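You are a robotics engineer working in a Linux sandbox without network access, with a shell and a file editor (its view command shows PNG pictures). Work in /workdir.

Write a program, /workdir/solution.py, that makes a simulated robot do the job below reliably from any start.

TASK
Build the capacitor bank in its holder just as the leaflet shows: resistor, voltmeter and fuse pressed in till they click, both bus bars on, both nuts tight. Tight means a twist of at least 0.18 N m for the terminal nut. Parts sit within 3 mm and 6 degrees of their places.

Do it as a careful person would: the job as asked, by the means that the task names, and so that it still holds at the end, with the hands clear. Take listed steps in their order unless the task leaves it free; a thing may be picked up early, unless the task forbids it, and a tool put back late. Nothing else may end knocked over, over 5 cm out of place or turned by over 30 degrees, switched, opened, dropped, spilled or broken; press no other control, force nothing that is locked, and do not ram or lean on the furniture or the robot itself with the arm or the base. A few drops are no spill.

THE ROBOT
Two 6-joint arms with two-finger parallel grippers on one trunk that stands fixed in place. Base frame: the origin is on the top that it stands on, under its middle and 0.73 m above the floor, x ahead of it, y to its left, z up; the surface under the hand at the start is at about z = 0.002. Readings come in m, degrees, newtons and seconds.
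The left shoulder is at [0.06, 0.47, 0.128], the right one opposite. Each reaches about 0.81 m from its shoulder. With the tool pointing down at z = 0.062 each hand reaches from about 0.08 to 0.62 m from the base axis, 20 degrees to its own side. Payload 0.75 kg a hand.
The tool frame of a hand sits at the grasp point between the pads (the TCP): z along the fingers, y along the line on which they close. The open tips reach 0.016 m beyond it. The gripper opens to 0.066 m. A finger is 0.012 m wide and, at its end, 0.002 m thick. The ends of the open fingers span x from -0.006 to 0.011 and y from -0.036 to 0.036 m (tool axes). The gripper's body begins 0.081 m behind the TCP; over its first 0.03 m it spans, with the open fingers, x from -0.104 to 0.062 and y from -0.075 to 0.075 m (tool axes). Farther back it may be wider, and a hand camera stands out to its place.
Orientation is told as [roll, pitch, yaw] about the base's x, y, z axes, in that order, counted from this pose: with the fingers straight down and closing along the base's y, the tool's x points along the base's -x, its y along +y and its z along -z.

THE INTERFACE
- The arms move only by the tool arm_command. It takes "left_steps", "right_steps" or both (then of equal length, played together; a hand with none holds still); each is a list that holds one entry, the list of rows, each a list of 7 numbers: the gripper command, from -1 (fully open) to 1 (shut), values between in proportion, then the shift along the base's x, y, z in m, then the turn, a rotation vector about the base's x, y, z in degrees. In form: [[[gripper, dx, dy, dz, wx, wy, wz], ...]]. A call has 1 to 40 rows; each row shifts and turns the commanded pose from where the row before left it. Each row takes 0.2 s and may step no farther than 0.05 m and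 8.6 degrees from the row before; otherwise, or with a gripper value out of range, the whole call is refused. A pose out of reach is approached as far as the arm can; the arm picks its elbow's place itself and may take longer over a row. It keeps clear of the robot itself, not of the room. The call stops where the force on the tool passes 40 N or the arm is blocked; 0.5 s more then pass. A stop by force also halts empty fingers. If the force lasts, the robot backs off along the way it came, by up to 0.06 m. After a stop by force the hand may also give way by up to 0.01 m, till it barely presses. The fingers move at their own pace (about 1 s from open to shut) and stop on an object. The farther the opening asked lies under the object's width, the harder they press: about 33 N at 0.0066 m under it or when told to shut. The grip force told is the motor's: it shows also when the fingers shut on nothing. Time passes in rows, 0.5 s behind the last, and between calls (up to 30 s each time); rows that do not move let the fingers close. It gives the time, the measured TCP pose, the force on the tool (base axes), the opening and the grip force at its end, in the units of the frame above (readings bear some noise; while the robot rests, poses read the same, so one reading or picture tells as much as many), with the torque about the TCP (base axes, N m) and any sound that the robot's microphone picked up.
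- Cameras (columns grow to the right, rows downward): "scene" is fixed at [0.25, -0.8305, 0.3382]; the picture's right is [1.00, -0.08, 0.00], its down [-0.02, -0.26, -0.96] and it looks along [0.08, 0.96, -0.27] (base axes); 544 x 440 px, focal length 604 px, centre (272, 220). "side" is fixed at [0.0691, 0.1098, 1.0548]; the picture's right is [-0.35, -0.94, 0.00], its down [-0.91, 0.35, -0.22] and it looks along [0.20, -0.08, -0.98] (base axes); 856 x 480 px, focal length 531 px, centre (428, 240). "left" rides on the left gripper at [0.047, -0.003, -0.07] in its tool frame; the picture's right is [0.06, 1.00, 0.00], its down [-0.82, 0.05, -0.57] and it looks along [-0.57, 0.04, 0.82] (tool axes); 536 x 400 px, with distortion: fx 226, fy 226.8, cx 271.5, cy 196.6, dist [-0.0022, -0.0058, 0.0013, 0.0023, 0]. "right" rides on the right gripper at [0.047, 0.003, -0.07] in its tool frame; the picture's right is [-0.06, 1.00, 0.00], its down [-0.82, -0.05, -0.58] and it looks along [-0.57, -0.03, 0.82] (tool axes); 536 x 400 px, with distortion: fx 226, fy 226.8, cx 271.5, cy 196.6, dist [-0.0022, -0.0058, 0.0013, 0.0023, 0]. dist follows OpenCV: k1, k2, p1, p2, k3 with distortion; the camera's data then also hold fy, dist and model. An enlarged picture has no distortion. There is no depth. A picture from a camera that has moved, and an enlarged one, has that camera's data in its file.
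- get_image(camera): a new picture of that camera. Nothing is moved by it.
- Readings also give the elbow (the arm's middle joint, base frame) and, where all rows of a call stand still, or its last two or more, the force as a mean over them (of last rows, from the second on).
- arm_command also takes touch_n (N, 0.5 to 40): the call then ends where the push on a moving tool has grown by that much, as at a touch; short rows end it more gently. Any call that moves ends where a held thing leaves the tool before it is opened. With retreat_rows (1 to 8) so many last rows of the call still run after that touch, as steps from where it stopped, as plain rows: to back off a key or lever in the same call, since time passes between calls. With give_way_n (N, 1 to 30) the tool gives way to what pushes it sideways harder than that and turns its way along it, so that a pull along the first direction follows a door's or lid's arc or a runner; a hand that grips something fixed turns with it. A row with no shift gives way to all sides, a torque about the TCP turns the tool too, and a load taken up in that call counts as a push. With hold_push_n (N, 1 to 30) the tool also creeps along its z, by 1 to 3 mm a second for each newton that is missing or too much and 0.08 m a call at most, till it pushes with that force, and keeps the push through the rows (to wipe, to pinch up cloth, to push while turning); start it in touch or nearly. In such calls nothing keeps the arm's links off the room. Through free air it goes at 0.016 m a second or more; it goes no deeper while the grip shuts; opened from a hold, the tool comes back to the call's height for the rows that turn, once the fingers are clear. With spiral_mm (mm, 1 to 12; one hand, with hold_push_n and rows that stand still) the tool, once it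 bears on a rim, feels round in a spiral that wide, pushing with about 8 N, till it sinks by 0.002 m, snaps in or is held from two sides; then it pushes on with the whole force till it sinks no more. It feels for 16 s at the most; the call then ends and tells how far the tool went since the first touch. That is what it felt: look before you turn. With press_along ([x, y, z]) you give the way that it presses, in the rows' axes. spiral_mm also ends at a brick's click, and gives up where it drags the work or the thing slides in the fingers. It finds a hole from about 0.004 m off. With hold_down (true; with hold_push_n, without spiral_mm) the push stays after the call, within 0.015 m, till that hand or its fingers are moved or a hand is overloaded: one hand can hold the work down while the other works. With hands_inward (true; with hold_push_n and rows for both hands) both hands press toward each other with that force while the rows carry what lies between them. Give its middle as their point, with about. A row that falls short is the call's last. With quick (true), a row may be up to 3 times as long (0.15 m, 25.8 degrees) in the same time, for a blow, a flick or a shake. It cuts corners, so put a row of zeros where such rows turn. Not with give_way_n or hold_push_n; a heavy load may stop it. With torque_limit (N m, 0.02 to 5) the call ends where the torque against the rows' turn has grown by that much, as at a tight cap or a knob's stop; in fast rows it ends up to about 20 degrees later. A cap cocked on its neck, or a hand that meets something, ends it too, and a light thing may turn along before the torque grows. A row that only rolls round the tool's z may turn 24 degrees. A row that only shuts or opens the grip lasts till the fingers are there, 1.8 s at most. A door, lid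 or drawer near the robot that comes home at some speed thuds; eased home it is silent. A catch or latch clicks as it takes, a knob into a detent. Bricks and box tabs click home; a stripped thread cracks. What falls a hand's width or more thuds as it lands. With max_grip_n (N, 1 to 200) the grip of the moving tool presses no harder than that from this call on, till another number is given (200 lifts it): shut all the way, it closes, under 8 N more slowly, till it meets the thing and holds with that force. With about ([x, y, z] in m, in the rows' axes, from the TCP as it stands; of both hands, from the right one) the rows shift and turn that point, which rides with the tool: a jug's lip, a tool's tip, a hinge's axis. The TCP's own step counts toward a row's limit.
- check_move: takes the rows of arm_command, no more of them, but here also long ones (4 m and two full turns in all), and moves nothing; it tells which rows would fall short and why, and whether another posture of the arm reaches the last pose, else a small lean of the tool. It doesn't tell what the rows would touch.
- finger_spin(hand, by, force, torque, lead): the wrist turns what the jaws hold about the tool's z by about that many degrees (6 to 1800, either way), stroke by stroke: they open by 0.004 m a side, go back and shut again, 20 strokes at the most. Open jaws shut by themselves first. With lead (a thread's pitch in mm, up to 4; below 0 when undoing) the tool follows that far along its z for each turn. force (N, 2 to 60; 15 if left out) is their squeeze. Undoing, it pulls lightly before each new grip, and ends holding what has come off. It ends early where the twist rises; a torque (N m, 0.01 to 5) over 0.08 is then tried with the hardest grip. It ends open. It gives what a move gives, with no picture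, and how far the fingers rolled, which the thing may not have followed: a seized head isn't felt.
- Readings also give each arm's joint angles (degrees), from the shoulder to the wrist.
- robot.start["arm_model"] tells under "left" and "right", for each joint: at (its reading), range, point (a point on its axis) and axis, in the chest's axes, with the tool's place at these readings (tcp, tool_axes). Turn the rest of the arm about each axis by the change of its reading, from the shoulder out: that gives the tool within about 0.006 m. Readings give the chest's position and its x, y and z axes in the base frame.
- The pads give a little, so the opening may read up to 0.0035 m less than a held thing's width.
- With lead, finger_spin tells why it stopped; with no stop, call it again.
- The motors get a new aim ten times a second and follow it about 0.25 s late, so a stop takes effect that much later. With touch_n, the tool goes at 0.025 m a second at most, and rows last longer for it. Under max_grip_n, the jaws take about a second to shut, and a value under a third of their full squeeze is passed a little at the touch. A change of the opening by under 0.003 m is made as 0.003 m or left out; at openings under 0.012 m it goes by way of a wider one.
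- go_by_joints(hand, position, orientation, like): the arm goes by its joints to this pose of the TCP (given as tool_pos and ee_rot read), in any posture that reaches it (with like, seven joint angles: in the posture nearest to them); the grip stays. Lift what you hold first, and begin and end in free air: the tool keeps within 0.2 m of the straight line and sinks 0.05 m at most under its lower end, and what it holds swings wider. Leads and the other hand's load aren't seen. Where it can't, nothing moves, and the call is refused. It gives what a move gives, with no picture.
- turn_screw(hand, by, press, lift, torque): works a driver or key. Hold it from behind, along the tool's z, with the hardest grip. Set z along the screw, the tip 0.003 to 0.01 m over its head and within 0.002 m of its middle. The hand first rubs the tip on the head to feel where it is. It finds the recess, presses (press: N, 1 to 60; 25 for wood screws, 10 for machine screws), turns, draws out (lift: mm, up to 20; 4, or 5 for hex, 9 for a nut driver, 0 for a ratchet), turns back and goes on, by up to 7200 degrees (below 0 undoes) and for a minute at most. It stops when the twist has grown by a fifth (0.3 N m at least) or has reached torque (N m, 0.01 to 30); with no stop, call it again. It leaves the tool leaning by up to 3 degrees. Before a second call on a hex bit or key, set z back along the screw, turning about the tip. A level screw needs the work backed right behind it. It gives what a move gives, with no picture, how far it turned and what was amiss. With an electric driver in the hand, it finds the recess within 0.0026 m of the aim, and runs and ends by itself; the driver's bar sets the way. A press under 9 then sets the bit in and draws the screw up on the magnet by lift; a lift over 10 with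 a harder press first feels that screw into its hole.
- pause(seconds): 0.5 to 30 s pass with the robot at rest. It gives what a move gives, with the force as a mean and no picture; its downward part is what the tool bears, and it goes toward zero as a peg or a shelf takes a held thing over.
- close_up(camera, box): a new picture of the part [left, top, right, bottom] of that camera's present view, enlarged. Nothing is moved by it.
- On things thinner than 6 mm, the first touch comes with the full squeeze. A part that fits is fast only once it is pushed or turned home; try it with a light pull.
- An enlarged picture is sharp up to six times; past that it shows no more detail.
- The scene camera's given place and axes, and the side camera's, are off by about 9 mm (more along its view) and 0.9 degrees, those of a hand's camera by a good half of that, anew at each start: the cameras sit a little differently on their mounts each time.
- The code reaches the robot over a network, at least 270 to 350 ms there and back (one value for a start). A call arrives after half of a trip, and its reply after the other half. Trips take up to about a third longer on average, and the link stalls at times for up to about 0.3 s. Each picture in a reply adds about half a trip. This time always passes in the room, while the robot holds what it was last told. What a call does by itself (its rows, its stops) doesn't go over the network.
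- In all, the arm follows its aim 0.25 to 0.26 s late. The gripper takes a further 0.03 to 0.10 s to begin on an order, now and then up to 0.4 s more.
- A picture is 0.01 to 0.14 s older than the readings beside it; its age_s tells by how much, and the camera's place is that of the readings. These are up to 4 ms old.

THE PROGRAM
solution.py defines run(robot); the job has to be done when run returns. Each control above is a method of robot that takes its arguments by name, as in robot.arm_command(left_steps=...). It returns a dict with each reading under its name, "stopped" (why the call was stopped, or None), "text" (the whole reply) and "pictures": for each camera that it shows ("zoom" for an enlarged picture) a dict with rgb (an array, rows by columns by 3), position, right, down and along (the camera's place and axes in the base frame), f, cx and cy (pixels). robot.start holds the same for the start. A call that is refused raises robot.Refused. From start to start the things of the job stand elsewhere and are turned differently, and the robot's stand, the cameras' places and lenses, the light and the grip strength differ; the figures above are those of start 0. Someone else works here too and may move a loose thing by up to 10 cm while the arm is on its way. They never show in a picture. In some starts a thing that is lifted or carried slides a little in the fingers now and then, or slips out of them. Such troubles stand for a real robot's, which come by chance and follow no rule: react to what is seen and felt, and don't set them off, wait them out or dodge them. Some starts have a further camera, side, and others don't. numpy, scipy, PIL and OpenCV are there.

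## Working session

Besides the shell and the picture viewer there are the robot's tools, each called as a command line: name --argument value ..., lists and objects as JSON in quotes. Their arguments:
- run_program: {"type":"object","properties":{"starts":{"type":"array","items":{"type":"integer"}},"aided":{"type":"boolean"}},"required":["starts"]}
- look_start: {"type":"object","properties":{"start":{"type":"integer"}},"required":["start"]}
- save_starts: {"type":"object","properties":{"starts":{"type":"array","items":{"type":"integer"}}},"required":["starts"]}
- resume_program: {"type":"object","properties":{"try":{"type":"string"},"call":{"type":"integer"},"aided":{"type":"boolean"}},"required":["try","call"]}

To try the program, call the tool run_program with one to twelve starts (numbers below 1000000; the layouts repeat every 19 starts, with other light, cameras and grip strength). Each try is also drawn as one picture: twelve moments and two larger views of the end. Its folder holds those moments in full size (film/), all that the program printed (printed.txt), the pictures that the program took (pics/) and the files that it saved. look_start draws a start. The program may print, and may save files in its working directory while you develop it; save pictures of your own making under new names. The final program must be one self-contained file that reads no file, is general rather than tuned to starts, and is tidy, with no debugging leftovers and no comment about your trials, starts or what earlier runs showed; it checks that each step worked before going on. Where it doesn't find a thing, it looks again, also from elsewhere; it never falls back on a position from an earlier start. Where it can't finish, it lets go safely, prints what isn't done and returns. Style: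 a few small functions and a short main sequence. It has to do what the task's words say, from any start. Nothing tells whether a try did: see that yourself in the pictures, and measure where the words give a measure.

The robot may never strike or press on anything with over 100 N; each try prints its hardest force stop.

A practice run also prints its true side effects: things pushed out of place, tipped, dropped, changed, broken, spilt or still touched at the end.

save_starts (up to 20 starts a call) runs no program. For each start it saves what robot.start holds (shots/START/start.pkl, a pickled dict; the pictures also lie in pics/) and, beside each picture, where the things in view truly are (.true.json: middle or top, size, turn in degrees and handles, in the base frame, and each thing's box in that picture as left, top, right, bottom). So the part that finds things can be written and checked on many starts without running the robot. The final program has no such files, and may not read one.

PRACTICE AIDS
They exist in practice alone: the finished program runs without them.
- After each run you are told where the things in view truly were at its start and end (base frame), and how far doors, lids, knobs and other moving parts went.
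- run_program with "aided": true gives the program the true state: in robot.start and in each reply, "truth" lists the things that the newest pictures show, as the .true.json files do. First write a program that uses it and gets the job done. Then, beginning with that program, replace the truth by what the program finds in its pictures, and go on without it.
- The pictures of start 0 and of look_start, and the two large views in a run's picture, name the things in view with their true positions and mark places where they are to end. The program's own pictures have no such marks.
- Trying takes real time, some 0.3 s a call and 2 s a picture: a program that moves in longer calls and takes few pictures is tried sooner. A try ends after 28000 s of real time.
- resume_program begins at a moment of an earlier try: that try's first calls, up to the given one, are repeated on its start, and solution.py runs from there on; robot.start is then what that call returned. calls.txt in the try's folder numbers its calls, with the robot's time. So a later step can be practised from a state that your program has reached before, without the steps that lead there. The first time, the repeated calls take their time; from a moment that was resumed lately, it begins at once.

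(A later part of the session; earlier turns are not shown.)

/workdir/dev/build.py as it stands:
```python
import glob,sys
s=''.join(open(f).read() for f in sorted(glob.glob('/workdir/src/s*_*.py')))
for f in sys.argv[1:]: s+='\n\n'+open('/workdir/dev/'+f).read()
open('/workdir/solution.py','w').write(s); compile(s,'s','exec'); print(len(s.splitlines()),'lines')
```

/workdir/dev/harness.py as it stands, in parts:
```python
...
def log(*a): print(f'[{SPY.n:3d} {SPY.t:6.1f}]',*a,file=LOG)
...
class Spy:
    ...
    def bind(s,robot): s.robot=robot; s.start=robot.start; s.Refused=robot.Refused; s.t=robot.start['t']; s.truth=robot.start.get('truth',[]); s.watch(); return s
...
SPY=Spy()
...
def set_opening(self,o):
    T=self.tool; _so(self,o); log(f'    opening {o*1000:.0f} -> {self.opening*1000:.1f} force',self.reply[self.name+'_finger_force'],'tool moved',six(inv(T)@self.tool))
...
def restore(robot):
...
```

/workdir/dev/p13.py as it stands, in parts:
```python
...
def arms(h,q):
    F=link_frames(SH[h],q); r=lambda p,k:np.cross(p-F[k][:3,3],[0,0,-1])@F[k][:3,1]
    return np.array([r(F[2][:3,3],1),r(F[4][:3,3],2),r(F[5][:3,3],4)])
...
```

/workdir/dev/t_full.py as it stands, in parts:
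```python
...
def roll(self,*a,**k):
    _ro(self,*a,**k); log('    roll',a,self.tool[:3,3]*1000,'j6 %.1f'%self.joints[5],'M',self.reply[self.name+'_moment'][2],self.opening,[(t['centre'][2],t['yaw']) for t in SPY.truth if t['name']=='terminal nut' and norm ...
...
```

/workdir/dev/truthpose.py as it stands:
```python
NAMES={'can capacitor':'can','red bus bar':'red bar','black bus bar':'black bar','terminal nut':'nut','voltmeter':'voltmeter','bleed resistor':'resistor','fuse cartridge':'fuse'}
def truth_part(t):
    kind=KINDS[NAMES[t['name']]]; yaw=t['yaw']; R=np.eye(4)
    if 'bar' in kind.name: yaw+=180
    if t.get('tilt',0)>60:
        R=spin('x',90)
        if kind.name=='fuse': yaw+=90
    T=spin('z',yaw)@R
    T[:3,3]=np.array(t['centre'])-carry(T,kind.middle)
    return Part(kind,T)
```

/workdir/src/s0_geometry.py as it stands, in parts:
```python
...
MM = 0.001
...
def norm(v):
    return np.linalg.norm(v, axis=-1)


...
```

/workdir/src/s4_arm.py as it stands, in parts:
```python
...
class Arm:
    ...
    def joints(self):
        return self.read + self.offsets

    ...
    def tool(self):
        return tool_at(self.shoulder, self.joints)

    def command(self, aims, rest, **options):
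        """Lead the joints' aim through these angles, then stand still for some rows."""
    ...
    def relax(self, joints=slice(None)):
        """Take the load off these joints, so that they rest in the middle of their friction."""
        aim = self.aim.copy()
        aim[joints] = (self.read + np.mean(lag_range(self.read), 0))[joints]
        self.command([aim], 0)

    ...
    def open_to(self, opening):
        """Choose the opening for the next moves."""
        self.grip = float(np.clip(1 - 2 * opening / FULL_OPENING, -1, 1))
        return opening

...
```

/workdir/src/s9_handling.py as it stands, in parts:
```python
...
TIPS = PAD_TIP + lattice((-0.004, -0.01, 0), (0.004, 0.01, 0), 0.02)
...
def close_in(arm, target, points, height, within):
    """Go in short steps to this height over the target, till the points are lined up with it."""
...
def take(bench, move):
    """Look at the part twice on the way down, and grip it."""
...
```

View /workdir/runs/025_start113/film.png

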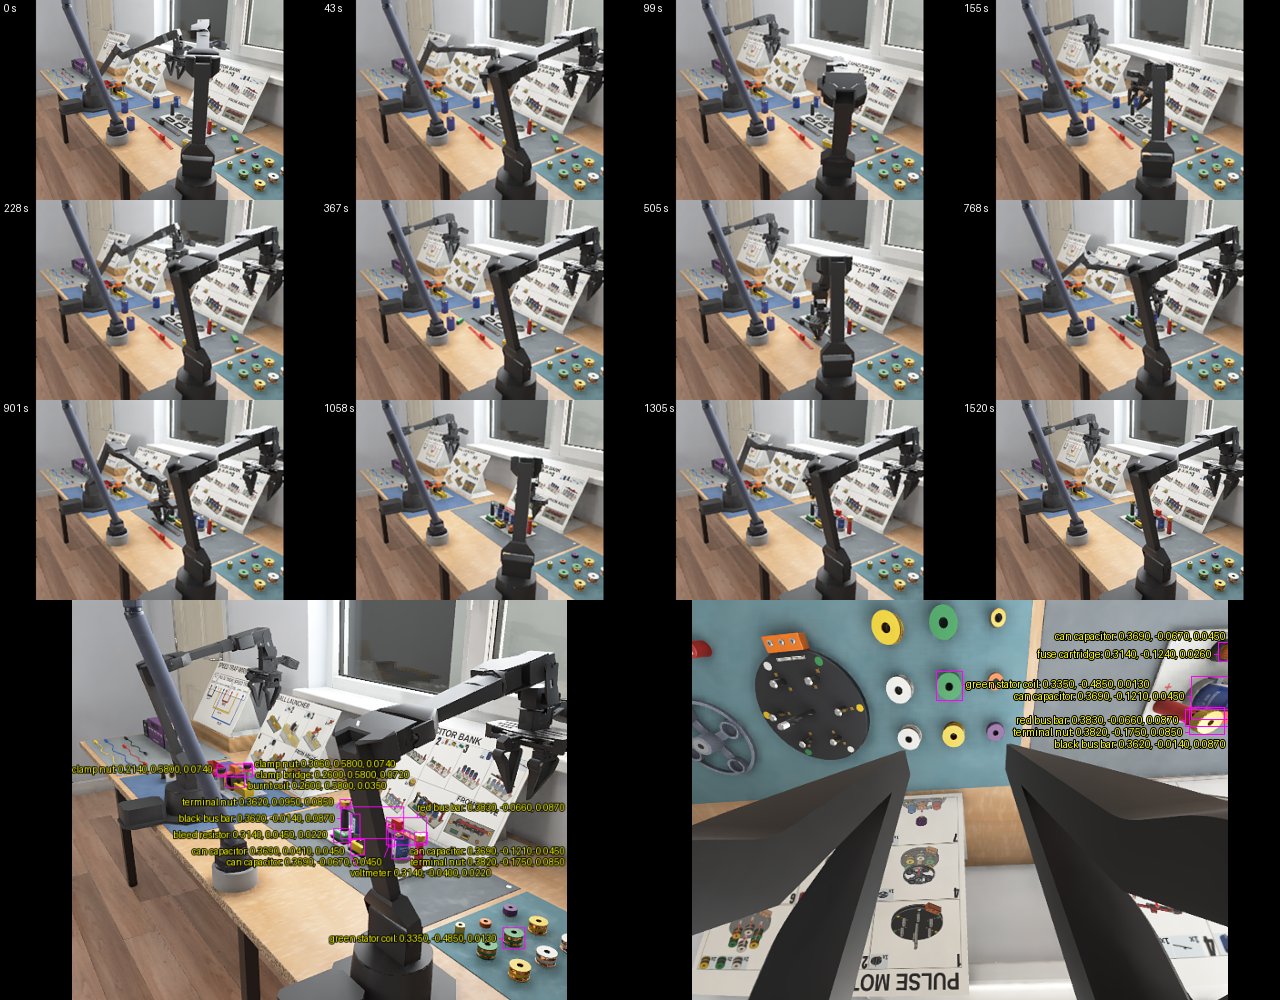

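```bash
cd /workdir; cat runs/025_start113/printed.txt; ls runs/025_start113; for s in 110 112 118; do echo; echo $s; awk '/MOVE nut/{p=1} p' runs/025_start$s/log.txt | grep -E 'MOVE|roll|pushed|\* |RESULT' | cut -c1-170; done | head -150
```

```text
The capacitor bank is built.
calls.txt
ckpt
film
film.png
fits
log.txt
pics
printed.txt
solution.py

110
[514 1025.3] MOVE nut cost 0.2 right lean 0>0 width 28 from [ 375.6 -275.    12.1] to [ 382.3 -174.8   76.3] place 1
[540 1068.8]   pushed False [0.1 6.8]
[541 1075.3]     roll (155, 10) [ 381.9 -175.3  102.7] j6 154.6 M 0.05 0.0263 [(0.091, -172.0)]
[544 1083.0]     roll (-155, 22) [ 383.2 -175.7  103.4] j6 -154.4 M 0.01 0.0372 [(0.091, -172.0)]
[548 1094.5]     roll (155, 10) [ 381.5 -175.2   98.5] j6 154.4 M 0.06 0.0263 [(0.09, -122.0)]
[551 1102.0]     roll (-155, 22) [ 382.7 -175.2   98.4] j6 -154.4 M 0.02 0.0372 [(0.09, -122.0)]
[553 1113.4]     roll (155, 10) [ 382.  -174.3   97.7] j6 154.8 M 0.04 0.026 [(0.089, -71.0)]
[556 1121.0]     roll (-155, 22) [ 383.4 -174.7   98.6] j6 -154.4 M -0.03 0.037 [(0.089, -71.0)]
[559 1133.3]     roll (155, 10) [ 382.  -174.9   97.9] j6 154.0 M 0.0 0.0263 [(0.088, -18.0)]
[562 1141.4]     roll (-155, 22) [ 383.6 -176.    99.7] j6 -154.4 M -0.03 0.0372 [(0.088, -18.0)]
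[565 1153.7]     roll (155, 10) [ 381.7 -174.8   98.2] j6 154.3 M 0.04 0.0263 [(0.087, 32.0)]
[568 1161.4]     roll (-155, 22) [ 383.6 -175.7   99.5] j6 -154.6 M 0.04 0.0372 [(0.087, 32.0)]
[571 1175.1]     roll (155, 10) [ 381.4 -175.3   98.2] j6 153.9 M 0.01 0.026 [(0.086, 82.0)]
[574 1182.9]     roll (-155, 22) [ 383.  -175.7   99.8] j6 -154.3 M -0.04 0.037 [(0.086, 82.0)]
[576 1195.6]     roll (155, 10) [ 381.8 -174.3   98.9] j6 154.5 M 0.03 0.0263 [(0.085, 134.0)]
[579 1203.3]     roll (-155, 22) [ 383.5 -175.   100.4] j6 -154.4 M -0.01 0.0372 [(0.085, 134.0)]
[583 1212.7]    * arm_command stopped in row 14 (right hand): the torque grew by the amount asked; the commanded pose is now the measured one stopped in row 14 (right han
[583 1212.7]     roll (155, 10) [ 381.6 -175.5  100.2] j6 -29.4 M -0.12 0.0263 [(0.085, 7.0)]
[586 1218.0]     roll (-155, 22) [ 382.3 -175.3   99.4] j6 -155.4 M 0.0 0.0372 [(0.085, 7.0)]
[588 1221.8]     roll (np.float64(-151.67351739557407), 2) [ 382.3 -175.4   99.3] j6 -153.3 M 0.11 0.0263 [(0.085, 5.0)]
[589 1224.0]     roll (np.float64(-149.3072505814346), 2) [ 382.3 -175.5   99.3] j6 -149.3 M 0.17 0.0263 [(0.085, 1.0)]
[590 1226.2]     roll (np.float64(-145.28614028789826), 2) [ 382.2 -175.5   99.4] j6 -145.5 M 0.2 0.0263 [(0.085, -1.0)]
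[591 1228.3]     roll (np.float64(-141.53178481961322), 2) [ 382.4 -175.5   99.3] j6 -141.8 M 0.3 0.0263 [(0.085, -3.0)]
[594 1233.0]     roll (-155, 22) [ 383.4 -175.2   99.3] j6 -156.0 M -0.01 0.0372 [(0.085, -3.0)]
[600 1242.0]     roll (np.float64(-152.1735176535798), 2) [ 381.1 -175.6   98.7] j6 -154.1 M 0.21 0.0263 [(0.085, -3.0)]
[601 1244.2]     roll (np.float64(-150.07598074131027), 2) [ 381.  -175.6   98.8] j6 -150.5 M 0.28 0.026 [(0.085, -4.0)]
[602 1246.2]     roll (np.float64(-146.4668670131775), 2) [ 380.9 -175.6   98.8] j6 -145.8 M 0.25 0.0263 [(0.085, -4.0)]
[603 1248.3]     roll (np.float64(-141.77887081123265), 2) [ 380.7 -175.5   98.9] j6 -142.1 M 0.3 0.0263 [(0.085, -5.0)]
[608 1256.2] RESULT [-0.8 -0.1 -0.4  0.1  0.  -0. ] (array([ 382., -175.,   85.]), [(-5.0, 0)]) goal [ 382.3 -174.8   85.3]
[608 1256.2] MOVE nut cost 4.0 right lean -18>-20 width 28 from [ 202.5 -356.7   11.1] to [245.    0.    1.1] place None
[631 1297.8]   pushed False [1.1 1.3]
[634 1302.1] RESULT [0.3 1.6 1.8 0.3 0.5 0.1] (array([246.,   1.,  11.]), [(-40.0, 0)]) goal [245.    0.   10.1]
[634 1302.1] MOVE nut cost 0.4 left lean 1>0 width 28 from [245.3   1.6  11.8] to [360.5  95.1  76.3] place 0
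[662 1354.8]   pushed False [0.6 6.2]
[663 1363.1]     roll (155, 10) [359.9  94.9 105.9] j6 154.2 M 0.05 0.0263 [(0.091, -65.0)]
[666 1369.8]     roll (-155, 22) [359.5  94.7 103.6] j6 -155.0 M 0.0 0.037 [(0.091, -65.0)]
[670 1385.1]     roll (155, 10) [359.8  94.9 100.4] j6 154.3 M 0.07 0.026 [(0.09, -15.0)]
[673 1391.7]     roll (-155, 22) [359.2  95.3  99.2] j6 -154.8 M -0.01 0.037 [(0.09, -15.0)]
[675 1404.7]     roll (155, 10) [359.5  95.3  99.2] j6 154.8 M 0.03 0.0263 [(0.089, 37.0)]
[678 1411.4]     roll (-155, 22) [358.8  94.7  97.3] j6 -155.0 M -0.02 0.0372 [(0.089, 37.0)]
[683 1428.1]     roll (155, 10) [357.9  95.9  99.4] j6 154.4 M -0.01 0.0263 [(0.088, 86.0)]
[686 1435.1]     roll (-155, 22) [357.6  95.9  99. ] j6 -154.9 M -0.04 0.0372 [(0.088, 86.0)]
[690 1448.8]     roll (155, 10) [358.4  95.6  98.7] j6 154.1 M 0.07 0.026 [(0.087, 137.0)]
[693 1455.5]     roll (-155, 22) [358.4  95.2 100.1] j6 -154.8 M 0.02 0.037 [(0.087, 138.0)]
[695 1467.0]     roll (155, 10) [359.1  95.1  99.2] j6 154.5 M 0.0 0.0263 [(0.086, -171.0)]
[698 1474.0]     roll (-155, 22) [358.8  95.4  99.2] j6 -154.9 M 0.0 0.0372 [(0.086, -171.0)]
[700 1486.8]     roll (155, 10) [358.9  95.2  99.2] j6 154.6 M 0.03 0.0263 [(0.085, -124.0)]
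[703 1493.7]     roll (-155, 22) [358.6  94.4  99.3] j6 -154.6 M 0.0 0.0372 [(0.085, -124.0)]
[705 1500.6]    * arm_command stopped in row 14 (left hand): the torque grew by the amount asked; the commanded pose is now the measured one stopped in row 14 (left hand)
[705 1500.6]     roll (155, 10) [358.1  95.5  99.5] j6 -35.3 M -0.12 0.026 [(0.085, 117.0)]
[708 1505.6]     roll (-155, 22) [358.7  94.9  96.8] j6 -154.9 M 0.01 0.037 [(0.085, 117.0)]
[713 1513.1]     roll (np.float64(-151.1201532357085), 2) [359.   94.5 102.2] j6 -152.5 M 0.2 0.026 [(0.085, 115.0)]
[714 1515.3]     roll (np.float64(-148.54183373930516), 2) [359.1  94.5 102.2] j6 -148.0 M 0.2 0.026 [(0.085, 112.0)]
[715 1517.3]     roll (np.float64(-144.04662534207358), 2) [359.   94.6 102.3] j6 -144.5 M 0.2 0.0263 [(0.085, 111.0)]
[716 1519.4]     roll (np.float64(-140.45083352161075), 2) [359.   94.6 102.3] j6 -141.0 M 0.31 0.026 [(0.085, 109.0)]
[719 1523.3]     roll (-155, 22) [359.2  94.3  99.6] j6 -154.9 M 0.0 0.037 [(0.085, 109.0)]
[721 1526.9]     roll (np.float64(-150.92110498079415), 2) [359.   94.5  99.8] j6 -152.4 M 0.18 0.0263 [(0.085, 109.0)]
[722 1529.0]     roll (np.float64(-148.39125010102524), 2) [359.   94.4  99.7] j6 -149.2 M 0.32 0.0263 [(0.085, 108.0)]
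[727 1536.3] RESULT [ 0.4  0.3  0.4 -0.2 -0.   0. ] (array([362.,  95.,  85.]), [(108.0, 0)]) goal [360.5  95.1  85.3]

112
[514  981.1] MOVE nut cost 0.2 right lean -1>0 width 28 from [ 467.  -110.8   13.7] to [382.2 -80.3  76.3] place 1
[541 1024.1]   pushed False [0.2 6.1]
[542 1031.8]     roll (155, 10) [383.2 -79.5 104.9] j6 154.3 M 0.02 0.0262 [(0.09, 105.0)]
[545 1038.5]     roll (-155, 22) [383.6 -80.3 104.7] j6 -154.7 M 0.01 0.0372 [(0.09, 105.0)]
[548 1049.0]     roll (155, 10) [382.9 -80.4 101.1] j6 154.5 M 0.09 0.0259 [(0.09, 156.0)]
[551 1055.6]     roll (-155, 22) [383.2 -80.2 100.9] j6 -155.1 M -0.04 0.037 [(0.09, 156.0)]
[553 1067.4]     roll (155, 10) [383.  -80.  100.7] j6 154.5 M 0.05 0.0262 [(0.089, -154.0)]
[556 1074.1]     roll (-155, 22) [383.3 -81.2  99.8] j6 -155.0 M -0.03 0.0372 [(0.089, -154.0)]
[558 1083.1]     roll (155, 10) [383.1 -80.5  99.7] j6 154.3 M 0.09 0.0262 [(0.088, -102.0)]
[561 1089.7]     roll (-155, 22) [383.2 -80.9  99.6] j6 -155.0 M -0.01 0.0372 [(0.088, -103.0)]
[563 1098.7]     roll (155, 10) [383.  -80.7  99.3] j6 154.5 M 0.04 0.0262 [(0.087, -52.0)]
[566 1105.5]     roll (-155, 22) [383.  -81.3  99.1] j6 -155.2 M 0.0 0.0372 [(0.087, -52.0)]
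[568 1115.0]     roll (155, 10) [383.  -81.1  98.9] j6 154.2 M 0.07 0.0262 [(0.086, -2.0)]
[571 1121.6]     roll (-155, 22) [383.3 -81.4  99.1] j6 -155.0 M 0.02 0.0372 [(0.086, -2.0)]
[573 1131.0]     roll (155, 10) [382.9 -80.6  98.7] j6 154.9 M 0.06 0.0262 [(0.085, 49.0)]
[576 1137.6]     roll (-155, 22) [382.8 -81.3  99.1] j6 -155.6 M 0.06 0.0372 [(0.085, 50.0)]
[578 1142.3]    * arm_command stopped in row 11 (right hand): the torque grew by the amount asked; the commanded pose is now the measured one stopped in row 11 (right han
[578 1142.3]     roll (155, 10) [382.9 -80.9  98.9] j6 -59.6 M -0.19 0.0262 [(0.085, -48.0)]
[581 1146.9]     roll (-155, 22) [383.2 -81.1  96. ] j6 -154.7 M -0.01 0.0372 [(0.085, -47.0)]
[585 1153.1]     roll (np.float64(-150.78706580913712), 2) [381.8 -80.9 100.9] j6 -153.1 M 0.3 0.0259 [(0.085, -49.0)]
[588 1156.9]     roll (-155, 22) [381.9 -80.5 100.8] j6 -154.8 M -0.05 0.0379 [(0.085, -49.0)]
[590 1160.5]     roll (np.float64(-150.83528066629736), 2) [382.2 -80.8 100.8] j6 -153.2 M 0.35 0.0259 [(0.085, -50.0)]
[595 1167.6] RESULT [ 0.6  0.2 -0.2  0.1  0.  -0.1] (array([382., -75.,  85.]), [(-50.0, 0)]) goal [382.2 -80.3  85.3]
[595 1167.6] MOVE nut cost 2.0 right lean 11>10 width 28 from [ 184.2 -125.8    8.1] to [245.    0.    1.1] place None
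[619 1206.2]   pushed False [1.2 1.2]
[622 1209.7] RESULT [ 0.3  1.   1.7  0.2  1.3 -0. ] (array([244.,   6.,  11.]), [(86.0, 0)]) goal [245.    0.   10.1]
[622 1209.7] MOVE nut cost 0.3 left lean -1>0 width 28 from [245.5   1.   11.7] to [364.8 189.8  76.3] place 0
[649 1258.5]   pushed False [0.2 5.7]
[650 1266.0]     roll (155, 10) [365.6 190.5 103.5] j6 154.4 M 0.06 0.0262 [(0.091, -111.0)]
[653 1273.5]     roll (-155, 22) [366.9 189.2 104.1] j6 -154.9 M -0.05 0.0372 [(0.091, -111.0)]
[656 1285.9]     roll (155, 10) [365.9 190.2 100. ] j6 154.3 M 0.02 0.0259 [(0.09, -61.0)]
[659 1293.4]     roll (-155, 22) [366.6 188.4 100. ] j6 -154.8 M 0.02 0.0379 [(0.09, -61.0)]
[662 1306.0]     roll (155, 10) [365.1 190.3  99.5] j6 154.6 M 0.1 0.0262 [(0.089, -10.0)]
[665 1313.7]     roll (-155, 22) [365.9 187.9  99.5] j6 -154.8 M 0.03 0.0372 [(0.089, -10.0)]
[668 1327.7]     roll (155, 10) [366.  190.1  99.2] j6 154.4 M -0.01 0.0262 [(0.088, 39.0)]
[671 1335.2]     roll (-155, 22) [367.3 187.7  99.3] j6 -154.6 M 0.02 0.0372 [(0.088, 39.0)]
[674 1348.8]     roll (155, 10) [365.2 190.2  98.6] j6 154.2 M 0.01 0.0259 [(0.087, 89.0)]
[677 1355.9]     roll (-155, 22) [365.7 188.8  98.8] j6 -154.8 M -0.01 0.0379 [(0.087, 89.0)]
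[679 1365.7]     roll (155, 10) [366.7 189.9  97.9] j6 154.4 M 0.08 0.0262 [(0.086, 141.0)]
[682 1372.8]     roll (-155, 22) [367.2 188.2  98. ] j6 -154.1 M -0.07 0.0372 [(0.086, 141.0)]
[687 1388.7]     roll (155, 10) [364.8 190.5  99.7] j6 154.3 M 0.11 0.0262 [(0.085, -168.0)]
[690 1396.2]     roll (-155, 22) [365.8 187.9  99.5] j6 -154.2 M -0.05 0.0372 [(0.085, -168.0)]
[693 1404.1]    * arm_command stopped in row 13 (left hand): the torque grew by the amount asked; the commanded pose is now the measured one stopped in row 13 (left hand)
[693 1404.1]     roll (155, 10) [365.2 190.1  99.4] j6 -35.9 M -0.19 0.0259 [(0.085, 73.0)]
[696 1409.0]     roll (-155, 22) [366.2 189.   98.3] j6 -154.3 M -0.03 0.037 [(0.085, 74.0)]
[702 1417.6]     roll (np.float64(-150.38968213715677), 2) [365.5 190.7 100. ] j6 -152.3 M 0.24 0.0262 [(0.085, 72.0)]
[703 1419.7]     roll (np.float64(-148.2809687339743), 2) [365.6 190.6 100. ] j6 -148.5 M 0.23 0.0262 [(0.085, 69.0)]
[704 1421.8]     roll (np.float64(-144.51046352441818), 2) [365.8 189.9 100. ] j6 -144.4 M 0.33 0.0262 [(0.085, 68.0)]
[707 1426.0]     roll (-155, 22) [366.9 188.6 100.1] j6 -155.9 M -0.03 0.0372 [(0.085, 68.0)]
[710 1431.1]     roll (np.float64(-152.22422490521066), 2) [366.2 189.8  99.9] j6 -154.1 M 0.26 0.0259 [(0.085, 67.0)]
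[711 1433.2]     roll (np.float64(-150.09533891676102), 2) [366.  190.4  99.7] j6 -150.2 M 0.27 0.0259 [(0.085, 67.0)]
[712 1435.3]     roll (np.float64(-146.15204282489185), 2) [365.9 190.7  99.7] j6 -146.1 M 0.29 0.0262 [(0.085, 66.0)]
[717 1443.7] RESULT [ 0.7  0.1 -0.  -0.1  0.1  0. ] (array([362., 195.,  85.]), [(66.0, 0)]) goal [364.8 189.8  85.3]

118
[528 1033.6] MOVE nut cost 0.2 right lean -1>0 width 28 from [ 456.8 -321.4   13.1] to [ 384.1 -274.9   76.3] place 1
[554 1076.2]   pushed False [0.4 6.1]
[555 1084.2]     roll (155, 10) [ 384.6 -274.7  103.6] j6 154.7 M 0.04 0.0262 [(0.091, 114.0)]
[558 1090.7]     roll (-155, 22) [ 385.  -273.7  104.1] j6 -154.8 M 0.0 0.0371 [(0.091, 114.0)]
[561 1102.8]     roll (155, 10) [ 383.8 -275.3  100. ] j6 154.4 M 0.01 0.0262 [(0.09, 165.0)]
[564 1109.5]     roll (-155, 22) [ 383.4 -274.    99.9] j6 -154.7 M -0.03 0.0371 [(0.09, 165.0)]
[566 1122.5]     roll (155, 10) [ 384.  -275.4   99.7] j6 154.4 M 0.0 0.0262 [(0.089, -143.0)]
[569 1129.1]     roll (-155, 22) [ 384.5 -274.7   99.9] j6 -155.3 M 0.03 0.0371 [(0.089, -143.0)]
[571 1140.4]     roll (155, 10) [ 384.3 -274.8   99.4] j6 155.0 M 0.0 0.0262 [(0.088, -92.0)]
[574 1147.0]     roll (-155, 22) [ 385.  -273.4   99.9] j6 -154.6 M 0.04 0.0371 [(0.088, -93.0)]
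[577 1160.7]     roll (155, 10) [ 384.  -275.5   99.5] j6 154.8 M 0.02 0.0262 [(0.087, -43.0)]
[580 1167.3]     roll (-155, 22) [ 384.4 -275.1   99.6] j6 -154.7 M -0.04 0.0371 [(0.087, -43.0)]
[582 1179.4]     roll (155, 10) [ 384.3 -274.7   99. ] j6 154.5 M 0.03 0.0262 [(0.086, 8.0)]
[585 1186.4]     roll (-155, 22) [ 385.1 -273.8   99.8] j6 -154.5 M 0.0 0.0371 [(0.086, 8.0)]
[587 1197.9]     roll (155, 10) [ 384.5 -274.3   99.1] j6 154.3 M 0.02 0.0262 [(0.085, 61.0)]
[590 1204.5]     roll (-155, 22) [ 384.8 -273.6   99.5] j6 -154.7 M 0.03 0.0374 [(0.085, 61.0)]
[592 1210.3]    * arm_command stopped in row 13 (right hand): the torque grew by the amount asked; the commanded pose is now the measured one stopped in row 13 (right han
[592 1210.3]     roll (155, 10) [ 384.1 -276.2   98.8] j6 -40.3 M -0.15 0.0262 [(0.085, -55.0)]
[595 1215.1]     roll (-155, 22) [ 384.9 -275.6   98.4] j6 -154.6 M -0.06 0.0371 [(0.085, -55.0)]
[597 1218.6]     roll (np.float64(-150.98645237066845), 2) [ 384.8 -274.8   98.4] j6 -152.6 M 0.2 0.0262 [(0.085, -57.0)]
[598 1220.7]     roll (np.float64(-148.60641931874468), 2) [ 384.7 -274.8   98.4] j6 -148.7 M 0.19 0.0262 [(0.085, -60.0)]
[599 1222.8]     roll (np.float64(-144.65018160332608), 2) [ 384.4 -274.8   98.4] j6 -144.9 M 0.21 0.0262 [(0.085, -61.0)]
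[600 1224.8]     roll (np.float64(-140.88065415693592), 2) [ 384.3 -274.8   98.4] j6 -140.5 M 0.22 0.0262 [(0.085, -62.0)]
[601 1226.9]     roll (np.float64(-136.49001455733912), 2) [ 384.  -274.9   98.4] j6 -136.9 M 0.22 0.0262 [(0.085, -62.0)]
[602 1229.0]     roll (np.float64(-132.9039655803292), 2) [ 384.  -274.9   98.4] j6 -133.2 M 0.28 0.0262 [(0.085, -63.0)]
[603 1231.0]     roll (np.float64(-129.15927150672158), 2) [ 383.6 -274.8   98.4] j6 -129.1 M 0.29 0.0259 [(0.085, -64.0)]
[606 1235.1]     roll (-155, 22) [ 384.4 -274.2   98. ] j6 -155.0 M -0.01 0.0381 [(0.085, -64.0)]
[611 1242.4]     roll (np.float64(-150.20571617432515), 2) [ 382.9 -274.9   98.8] j6 -152.6 M 0.31 0.0262 [(0.085, -64.0)]
[616 1249.4] RESULT [-0.3  0.  -0.2 -0.1  0.   0. ] (array([ 382., -275.,   85.]), [(-64.0, 0)]) goal [ 384.1 -274.9   85.3]
[616 1249.4] MOVE nut cost 1.3 right lean 1>0 width 28 from [ 361.9 -316.3   13.3] to [364.2  -4.9  76.3] place 0
[646 1295.0]   pushed False [0.4 7.6]
[647 1299.8]     roll (155, 10) [363.6  -4.9 106.7] j6 154.9 M 0.04 0.0262 [(0.091, 100.0)]
```

```bash
cd /workdir; sed -n '580,592p' runs/025_start110/calls.txt | cut -c1-160; cat > dev/t_twist.py <<'E'
def nut(arm): return [(t['centre'][2],t['yaw']) for t in SPY.truth if t['name']=='terminal nut' and norm(np.array(t['centre'])-arm.tool[:3,3])<.04]
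def run(robot):
    robot=SPY.bind(robot); arms,bench,more=restore(robot); arm=arms[1]
    for a in arms: a.take(robot.start)
    arm.open_to(0.0375); T0=arm.tool; log('start',T0[:3,3]*1000,arm.joints,nut(arm))
    for L in (0.14,0.18,0.18,0.22,0.22,0.26,0.26,0.3,0.3,0.35,0.35,0.45):
        arm.set_opening(0); arm.command([arm.aim],3); j=arm.joints[5]; M0=arm.reply['right_moment'][2]
        step=np.eye(6)[5]*30
        arm.command(np.linspace(arm.aim,arm.aim+step,31)[1:],0,torque_limit=L)
        log('LIMIT',L,'stopped',bool(arm.reply['stopped']),'turned %.1f'%(arm.joints[5]-j),'M0',M0,'M',arm.reply['right_moment'][2],nut(arm),(arm.tool[:3,3]-T0[:3,3])*1000,arm.opening)
        arm.relax(); arm.set_opening(0.0375); arm.roll(-155,22); close_in(arm,T0,TIPS,0,1.5*MM)
E
echo runs/025_start110/ckpt/514.pkl | sed 's#^#/workdir/#' > dev/resume.txt; ls runs/025_start110/ckpt; python3 dev/build.py truthpose.py harness.py t_twist.py
```

```text
580 1204.6 s arm_command
581 1206.0 s arm_command
582 1207.4 s arm_command
583 1212.7 s arm_command
584 1213.8 s arm_command
585 1215.7 s arm_command
586 1218.0 s arm_command
587 1219.7 s arm_command
588 1221.8 s arm_command
589 1224.0 s arm_command
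590 1226.2 s arm_command
591 1228.3 s arm_command
592 1229.4 s arm_command
103.pkl
129.pkl
160.pkl
192.pkl
221.pkl
248.pkl
278.pkl
317.pkl
347.pkl
349.pkl
355.pkl
389.pkl
42.pkl
422.pkl
447.pkl
481.pkl
514.pkl
608.pkl
634.pkl
1691 lines
```

resume_program --try "025_start110" --call 586 --aided true

```text
start 110: the program ran to its end; ended at 1404 s after 78 calls; force stops 0; side effects: none; picture: runs/026_start110/film.png
truly, at the start (base frame, m): can capacitor middle [0.473, -0.173, 0.037], turned -63.0 degrees; can capacitor middle [0.239, 0.136, 0.037], turned 46.0 degrees; can capacitor middle [0.466, 0.152, 0.037], turned 61.0 degrees; can capacitor middle [0.557, 0.294, 0.035], turned 8.0 degrees; red bus bar middle [0.151, -0.236, 0.015], turned -152.0 degrees; black bus bar middle [0.235, 0.341, 0.016], turned 169.0 degrees; terminal nut middle [0.202, -0.355, 0.01], turned -43.0 degrees; terminal nut middle [0.376, -0.275, 0.011], turned -15.0 degrees; voltmeter middle [0.469, 0.06, 0.014], turned -60.0 degrees; bleed resistor middle [0.384, -0.229, 0.01], turned -3.0 degrees; fuse cartridge middle [0.265, 0.053, 0.011], turned -102.0 degrees; thumb nut middle [0.405, -0.42, 0.011], turned -90.0 degrees; thrust collar middle [0.335, -0.42, 0.007], turned -90.0 degrees; brass spacer middle [0.265, -0.42, 0.015], turned -90.0 degrees; green stator coil middle [0.335, -0.485, 0.013], turned -40.0 degrees; yellow stator coil middle [0.405, -0.485, 0.013], turned 60.0 degrees
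truly, at the end (base frame, m): can capacitor middle [0.369, -0.121, 0.045], turned -90.0 degrees; can capacitor middle [0.369, -0.013, 0.045], turned -89.0 degrees; can capacitor middle [0.369, 0.041, 0.045], turned -90.0 degrees; can capacitor middle [0.369, -0.067, 0.045], turned -88.0 degrees; red bus bar middle [0.383, -0.066, 0.087], turned -91.0 degrees; black bus bar middle [0.362, -0.013, 0.087], turned 90.0 degrees; terminal nut middle [0.202, -0.355, 0.01], turned -43.0 degrees; terminal nut middle [0.382, -0.175, 0.085], turned -13.0 degrees; voltmeter middle [0.314, -0.04, 0.022], turned -90.0 degrees; bleed resistor middle [0.314, 0.045, 0.021], turned -90.0 degrees; fuse cartridge middle [0.314, -0.125, 0.026], turned 166.0 degrees; clamp nut middle [0.306, 0.58, 0.074], turned -90.0 degrees; thumb nut middle [0.405, -0.42, 0.011], turned -90.0 degrees; clamp bridge middle [0.26, 0.58, 0.072], turned -90.0 degrees; thrust collar middle [0.335, -0.42, 0.007], turned -90.0 degrees; clamp nut middle [0.214, 0.58, 0.074], turned -90.0 degrees
```

```bash
cd /workdir; grep -E 'LIMIT|start|\* ' runs/026_start110/log.txt | cut -c1-260
```

```text
[514 1218.0] start [ 382.2 -175.1   99.3] [  42.1   16.9   92.4    0.7   68.1 -155.4] [(0.085, 7.0)]
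[517 1224.7]    * arm_command stopped in row 6 (right hand): the torque grew by the amount asked; the commanded pose is now the measured one stopped in row 6 (right hand): the torque grew by the amount asked; the commanded pose is now the measured one
[517 1224.7] LIMIT 0.14 stopped True turned 4.0 M0 -0.05 M -0.08 [(0.085, 3.0)] [ 0.  -0.1 -0.1] 0.0263
[523 1238.7]    * arm_command stopped in row 12 (right hand): the torque grew by the amount asked; the commanded pose is now the measured one stopped in row 12 (right hand): the torque grew by the amount asked; the commanded pose is now the measured one
[523 1238.7] LIMIT 0.18 stopped True turned 9.2 M0 -0.01 M -0.04 [(0.085, 0.0)] [ 0.2 -0.2 -0.1] 0.0263
[529 1248.1]    * arm_command stopped in row 4 (right hand): the torque grew by the amount asked; the commanded pose is now the measured one stopped in row 4 (right hand): the torque grew by the amount asked; the commanded pose is now the measured one
[529 1248.1] LIMIT 0.18 stopped True turned 1.0 M0 -0.02 M -0.19 [(0.085, 0.0)] [0.2 0.  0. ] 0.026
[535 1261.0]    * arm_command stopped in row 14 (right hand): the torque grew by the amount asked; the commanded pose is now the measured one stopped in row 14 (right hand): the torque grew by the amount asked; the commanded pose is now the measured one
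[535 1261.0] LIMIT 0.22 stopped True turned 10.7 M0 -0.01 M -0.04 [(0.085, -1.0)] [ 0.3 -0.2  0. ] 0.0263
[541 1274.4]    * arm_command stopped in row 16 (right hand): the torque grew by the amount asked; the commanded pose is now the measured one stopped in row 16 (right hand): the torque grew by the amount asked; the commanded pose is now the measured one
[541 1274.4] LIMIT 0.22 stopped True turned 13.3 M0 -0.06 M -0.06 [(0.085, -2.0)] [ 0.7 -0.2  0. ] 0.0263
[547 1290.3]    * arm_command stopped in row 21 (right hand): the torque grew by the amount asked; the commanded pose is now the measured one stopped in row 21 (right hand): the torque grew by the amount asked; the commanded pose is now the measured one
[547 1290.3] LIMIT 0.26 stopped True turned 17.2 M0 -0.07 M -0.06 [(0.085, -4.0)] [ 0.9 -0.3  0. ] 0.0263
[554 1305.5]    * arm_command stopped in row 19 (right hand): the torque grew by the amount asked; the commanded pose is now the measured one stopped in row 19 (right hand): the torque grew by the amount asked; the commanded pose is now the measured one
[554 1305.5] LIMIT 0.26 stopped True turned 15.8 M0 0.03 M -0.07 [(0.085, -6.0)] [-0.1 -0.1 -0. ] 0.0263
[560 1322.2]    * arm_command stopped in row 26 (right hand): the torque grew by the amount asked; the commanded pose is now the measured one stopped in row 26 (right hand): the torque grew by the amount asked; the commanded pose is now the measured one
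[560 1322.2] LIMIT 0.3 stopped True turned 20.9 M0 -0.02 M -0.04 [(0.085, -7.0)] [ 0.7 -0.5  0.3] 0.0263
[567 1340.1]    * arm_command stopped in row 26 (right hand): the torque grew by the amount asked; the commanded pose is now the measured one stopped in row 26 (right hand): the torque grew by the amount asked; the commanded pose is now the measured one
[567 1340.1] LIMIT 0.3 stopped True turned 22.3 M0 -0.02 M -0.01 [(0.085, -9.0)] [ 0.6 -0.4  0.4] 0.0263
[574 1360.2] LIMIT 0.35 stopped False turned 27.4 M0 -0.03 M 0.37 [(0.085, -11.0)] [ 1.4 -0.9 -0. ] 0.0263
[581 1379.8] LIMIT 0.35 stopped False turned 27.9 M0 -0.02 M 0.33 [(0.085, -12.0)] [ 1.5 -0.9  0.1] 0.0263
[588 1398.8] LIMIT 0.45 stopped False turned 27.3 M0 -0.01 M 0.39 [(0.085, -13.0)] [ 0.9 -0.7 -0.2] 0.0263
```

```bash
cd /workdir; for s in runs/025_start11[02-9] runs/024_start10*; do python3 - $s <<'E'
import re,sys,numpy as np
L=open(sys.argv[1]+'/log.txt').read().splitlines()
F=[float(m.group(1)) for l in L if (m:=re.search(r'opening 0 -> 2[56].*force ([\d.]+)',l))]
out='';prev=None
for l in L:
    m=re.search(r'roll \((.*?), (\d+)\).*M (-?[\d.]+) .*\[\(([\d.]+), (-?[\d.]+)\)',l)
    if 'MOVE nut' in l: out+='\n   '
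    if m:
        if m.group(2)=='2': out+=f' {m.group(3)}({float(m.group(5))-y0:.0f})'
        elif m.group(2)=='10': y0=float(m.group(5))
        elif prev=='2': out+=' |'
        prev=m.group(2)
print(sys.argv[1],'force',np.round(np.median(F),1) if F else None,re.sub(r'(\n   )+','\n   ',out))
E
done
```

```text
runs/025_start110 force 28.0 
    0.11(-2) 0.17(-6) 0.2(-8) 0.3(-10) | 0.21(-10) 0.28(-11) 0.25(-11) 0.3(-12)
    0.2(-2) 0.2(-5) 0.2(-6) 0.31(-8) | 0.18(-8) 0.32(-9)
runs/025_start112 force 32.9 
    0.3(-1) | 0.35(-2)
    0.24(-1) 0.23(-4) 0.33(-5) | 0.26(-6) 0.27(-6) 0.29(-7)
runs/025_start113 force 32.0 
    0.24(-1) 0.24(-1) 0.21(-2) 0.24(-2) 0.26(-3) 0.32(-5) | 0.22(-5) 0.25(-5) 0.36(-5)
    0.18(-1) 0.23(-5) 0.18(-6) 0.25(-7) 0.31(-9) | 0.19(-10) 0.18(-10) 0.2(-10) 0.19(-11) 0.23(-11) 0.29(-11)
runs/025_start114 force 32.9 
    0.21(-3) 0.21(-6) 0.24(-8) 0.21(-9) 0.19(-9) 0.27(-10) 0.28(-10) 0.3(-11) | 0.3(-11)
    0.24(-1) 0.31(-3) | 0.27(-4) 0.3(-4)
runs/025_start115 force 33.1 
    0.25(-1) 0.15(-3) 0.27(-4) 0.31(-4) | 0.27(-5) 0.23(-5) 0.29(-6)
    0.27(-1) 0.24(-3) 0.28(-4) 0.31(-4) | 0.22(-4) 0.25(-5) 0.21(-5) 0.21(-6) 0.24(-6) 0.3(-7)
runs/025_start116 force 33.1 
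    0.17(0) 0.18(-2) 0.21(-3) 0.26(-5) 0.23(-6) 0.17(-6) 0.21(-7) 0.26(-8) 0.15(-8) | 0.27(-8) 0.26(-9) 0.17(-9) 0.19(-9) 0.33(-10)
    0.17(-2) 0.23(-5) 0.28(-8) 0.3(-10) | 0.2(-10) 0.18(-10) 0.23(-11) 0.31(-12)
runs/025_start117 force 31.0 
    0.15(-3) 0.32(-6) | 0.28(-6) 0.27(-7) 0.27(-7) 0.15(-8) 0.16(-8) 0.25(-9) 0.21(-9) 0.28(-9) 0.23(-10)
    0.19(-2) 0.22(-2) 0.21(-3) 0.25(-3) 0.3(-4) | 0.27(-5) 0.21(-6) 0.22(-6) 0.2(-6) 0.19(-7) 0.28(-7) 0.16(-8) 0.31(-8)
runs/025_start118 force 33.2 
    0.2(-2) 0.19(-5) 0.21(-6) 0.22(-7) 0.22(-7) 0.28(-8) 0.29(-9) | 0.31(-9)
    0.24(-1) 0.33(-5) | 0.32(-5)
runs/025_start119 force 33.1 
    0.19(-2) 0.19(-2) 0.19(-5) 0.31(-7) | 0.21(-7) 0.29(-8)
    0.29(0) | 0.29(0)
runs/024_start100 force 33.0 
    0.05(-1) 0.09(-5) 0.23(-7) 0.31(-8) | 0.22(-8) 0.05(-9) 0.06(-13) 0.16(-15) 0.19(-19) 0.22(-22) 0.24(-22) 0.36(-22)
    0.22(0) 0.18(0) 0.21(-1) 0.24(-2) 0.17(-2) 0.3(-2) | 0.19(-3) 0.19(-3) 0.23(-3) 0.25(-4) 0.24(-4) 0.21(-5) 0.31(-5)
runs/024_start101 force None 
runs/024_start102 force None 
runs/024_start103 force None 
runs/024_start104 force 33.0 
   
runs/024_start105 force 29.1 
    0.07(-3) 0.13(-7) 0.15(-11) 0.2(-15) 0.24(-18) 0.21(-23) 0.24(-26) 0.19(-30) 0.12(-35) | 0.07(-38) 0.07(-42) 0.07(-46) 0.1(-50) 0.18(-53) 0.23(-57) 0.27(-61) 0.11(-65) 0.1(-69) | 0.09(-73) 0.12(-76) 0.21(-80) 0.23(-83) 0.22(-87) 0.28(-91) 0.17(-95) 0.1(-99) 0.11(-104)
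    0.23(-1) 0.24(-4) 0.24(-6) 0.21(-6) 0.25(-7) 0.32(-8) | 0.23(-8) 0.18(-8) 0.27(-9) 0.28(-9) 0.22(-10) 0.23(-10) 0.31(-10)
runs/024_start106 force None 
runs/024_start107 force 30.0 
    0.13(-2) 0.23(-5) 0.21(-8) 0.22(-8) 0.21(-9) 0.22(-9) 0.22(-10) 0.24(-11) 0.21(-11) | 0.09(-14) 0.15(-17) 0.11(-21) 0.09(-25) 0.1(-29) 0.2(-29) 0.2(-29) 0.25(-29) 0.24(-29) | 0.09(-30) 0.08(-32) 0.17(-35) 0.08(-38) 0.16(-41) 0.14(-44) 0.21(-44) | 0.18(-46) 0.21(-49) 0.12(-53) 0.25(-56) 0.23(-56) 0.17(-56)
    0.11(-3) 0.04(-7) 0.08(-11) 0.1(-15) 0.1(-19) 0.08(-23) 0.02(-27) 0.11(-31) 0.01(-35) | 0.03(-1) 0.1(-4) 0.09(-9) 0.12(-12) 0.05(-16) 0.11(-20) 0.07(336) 0.08(332) 0.04(328) | 0.05(-3) 0.06(-7) 0.05(-11) 0.06(-15) 0.07(-19) 0.06(-23) 0.06(-27) 0.11(-31) 0.1(-35) | 0.09(-2) 0.12(-6) 0.07(-11) 0.12(-14) 0.06(-19) 0.08(-22) 0.1(-27) 0.07(-30) 0.09(-35) | 0.07(-3) 0.09(-6) 0.05(-10) 0.1(-14) 0.1(-18) 0.01(-22) 0.09(-26) 0.09(-30) 0.11(-34) |
   
runs/024_start108 force 32.9 
    0.27(-1) 0.22(-2) 0.2(-3) 0.24(-3) 0.23(-4) 0.19(-4) 0.34(-5) | 0.15(-8) 0.11(-12) 0.12(-16) 0.33(-17)
    0.18(0) 0.27(0) 0.31(-3) | 0.28(-3) 0.33(-4)
runs/024_start109 force None 
```

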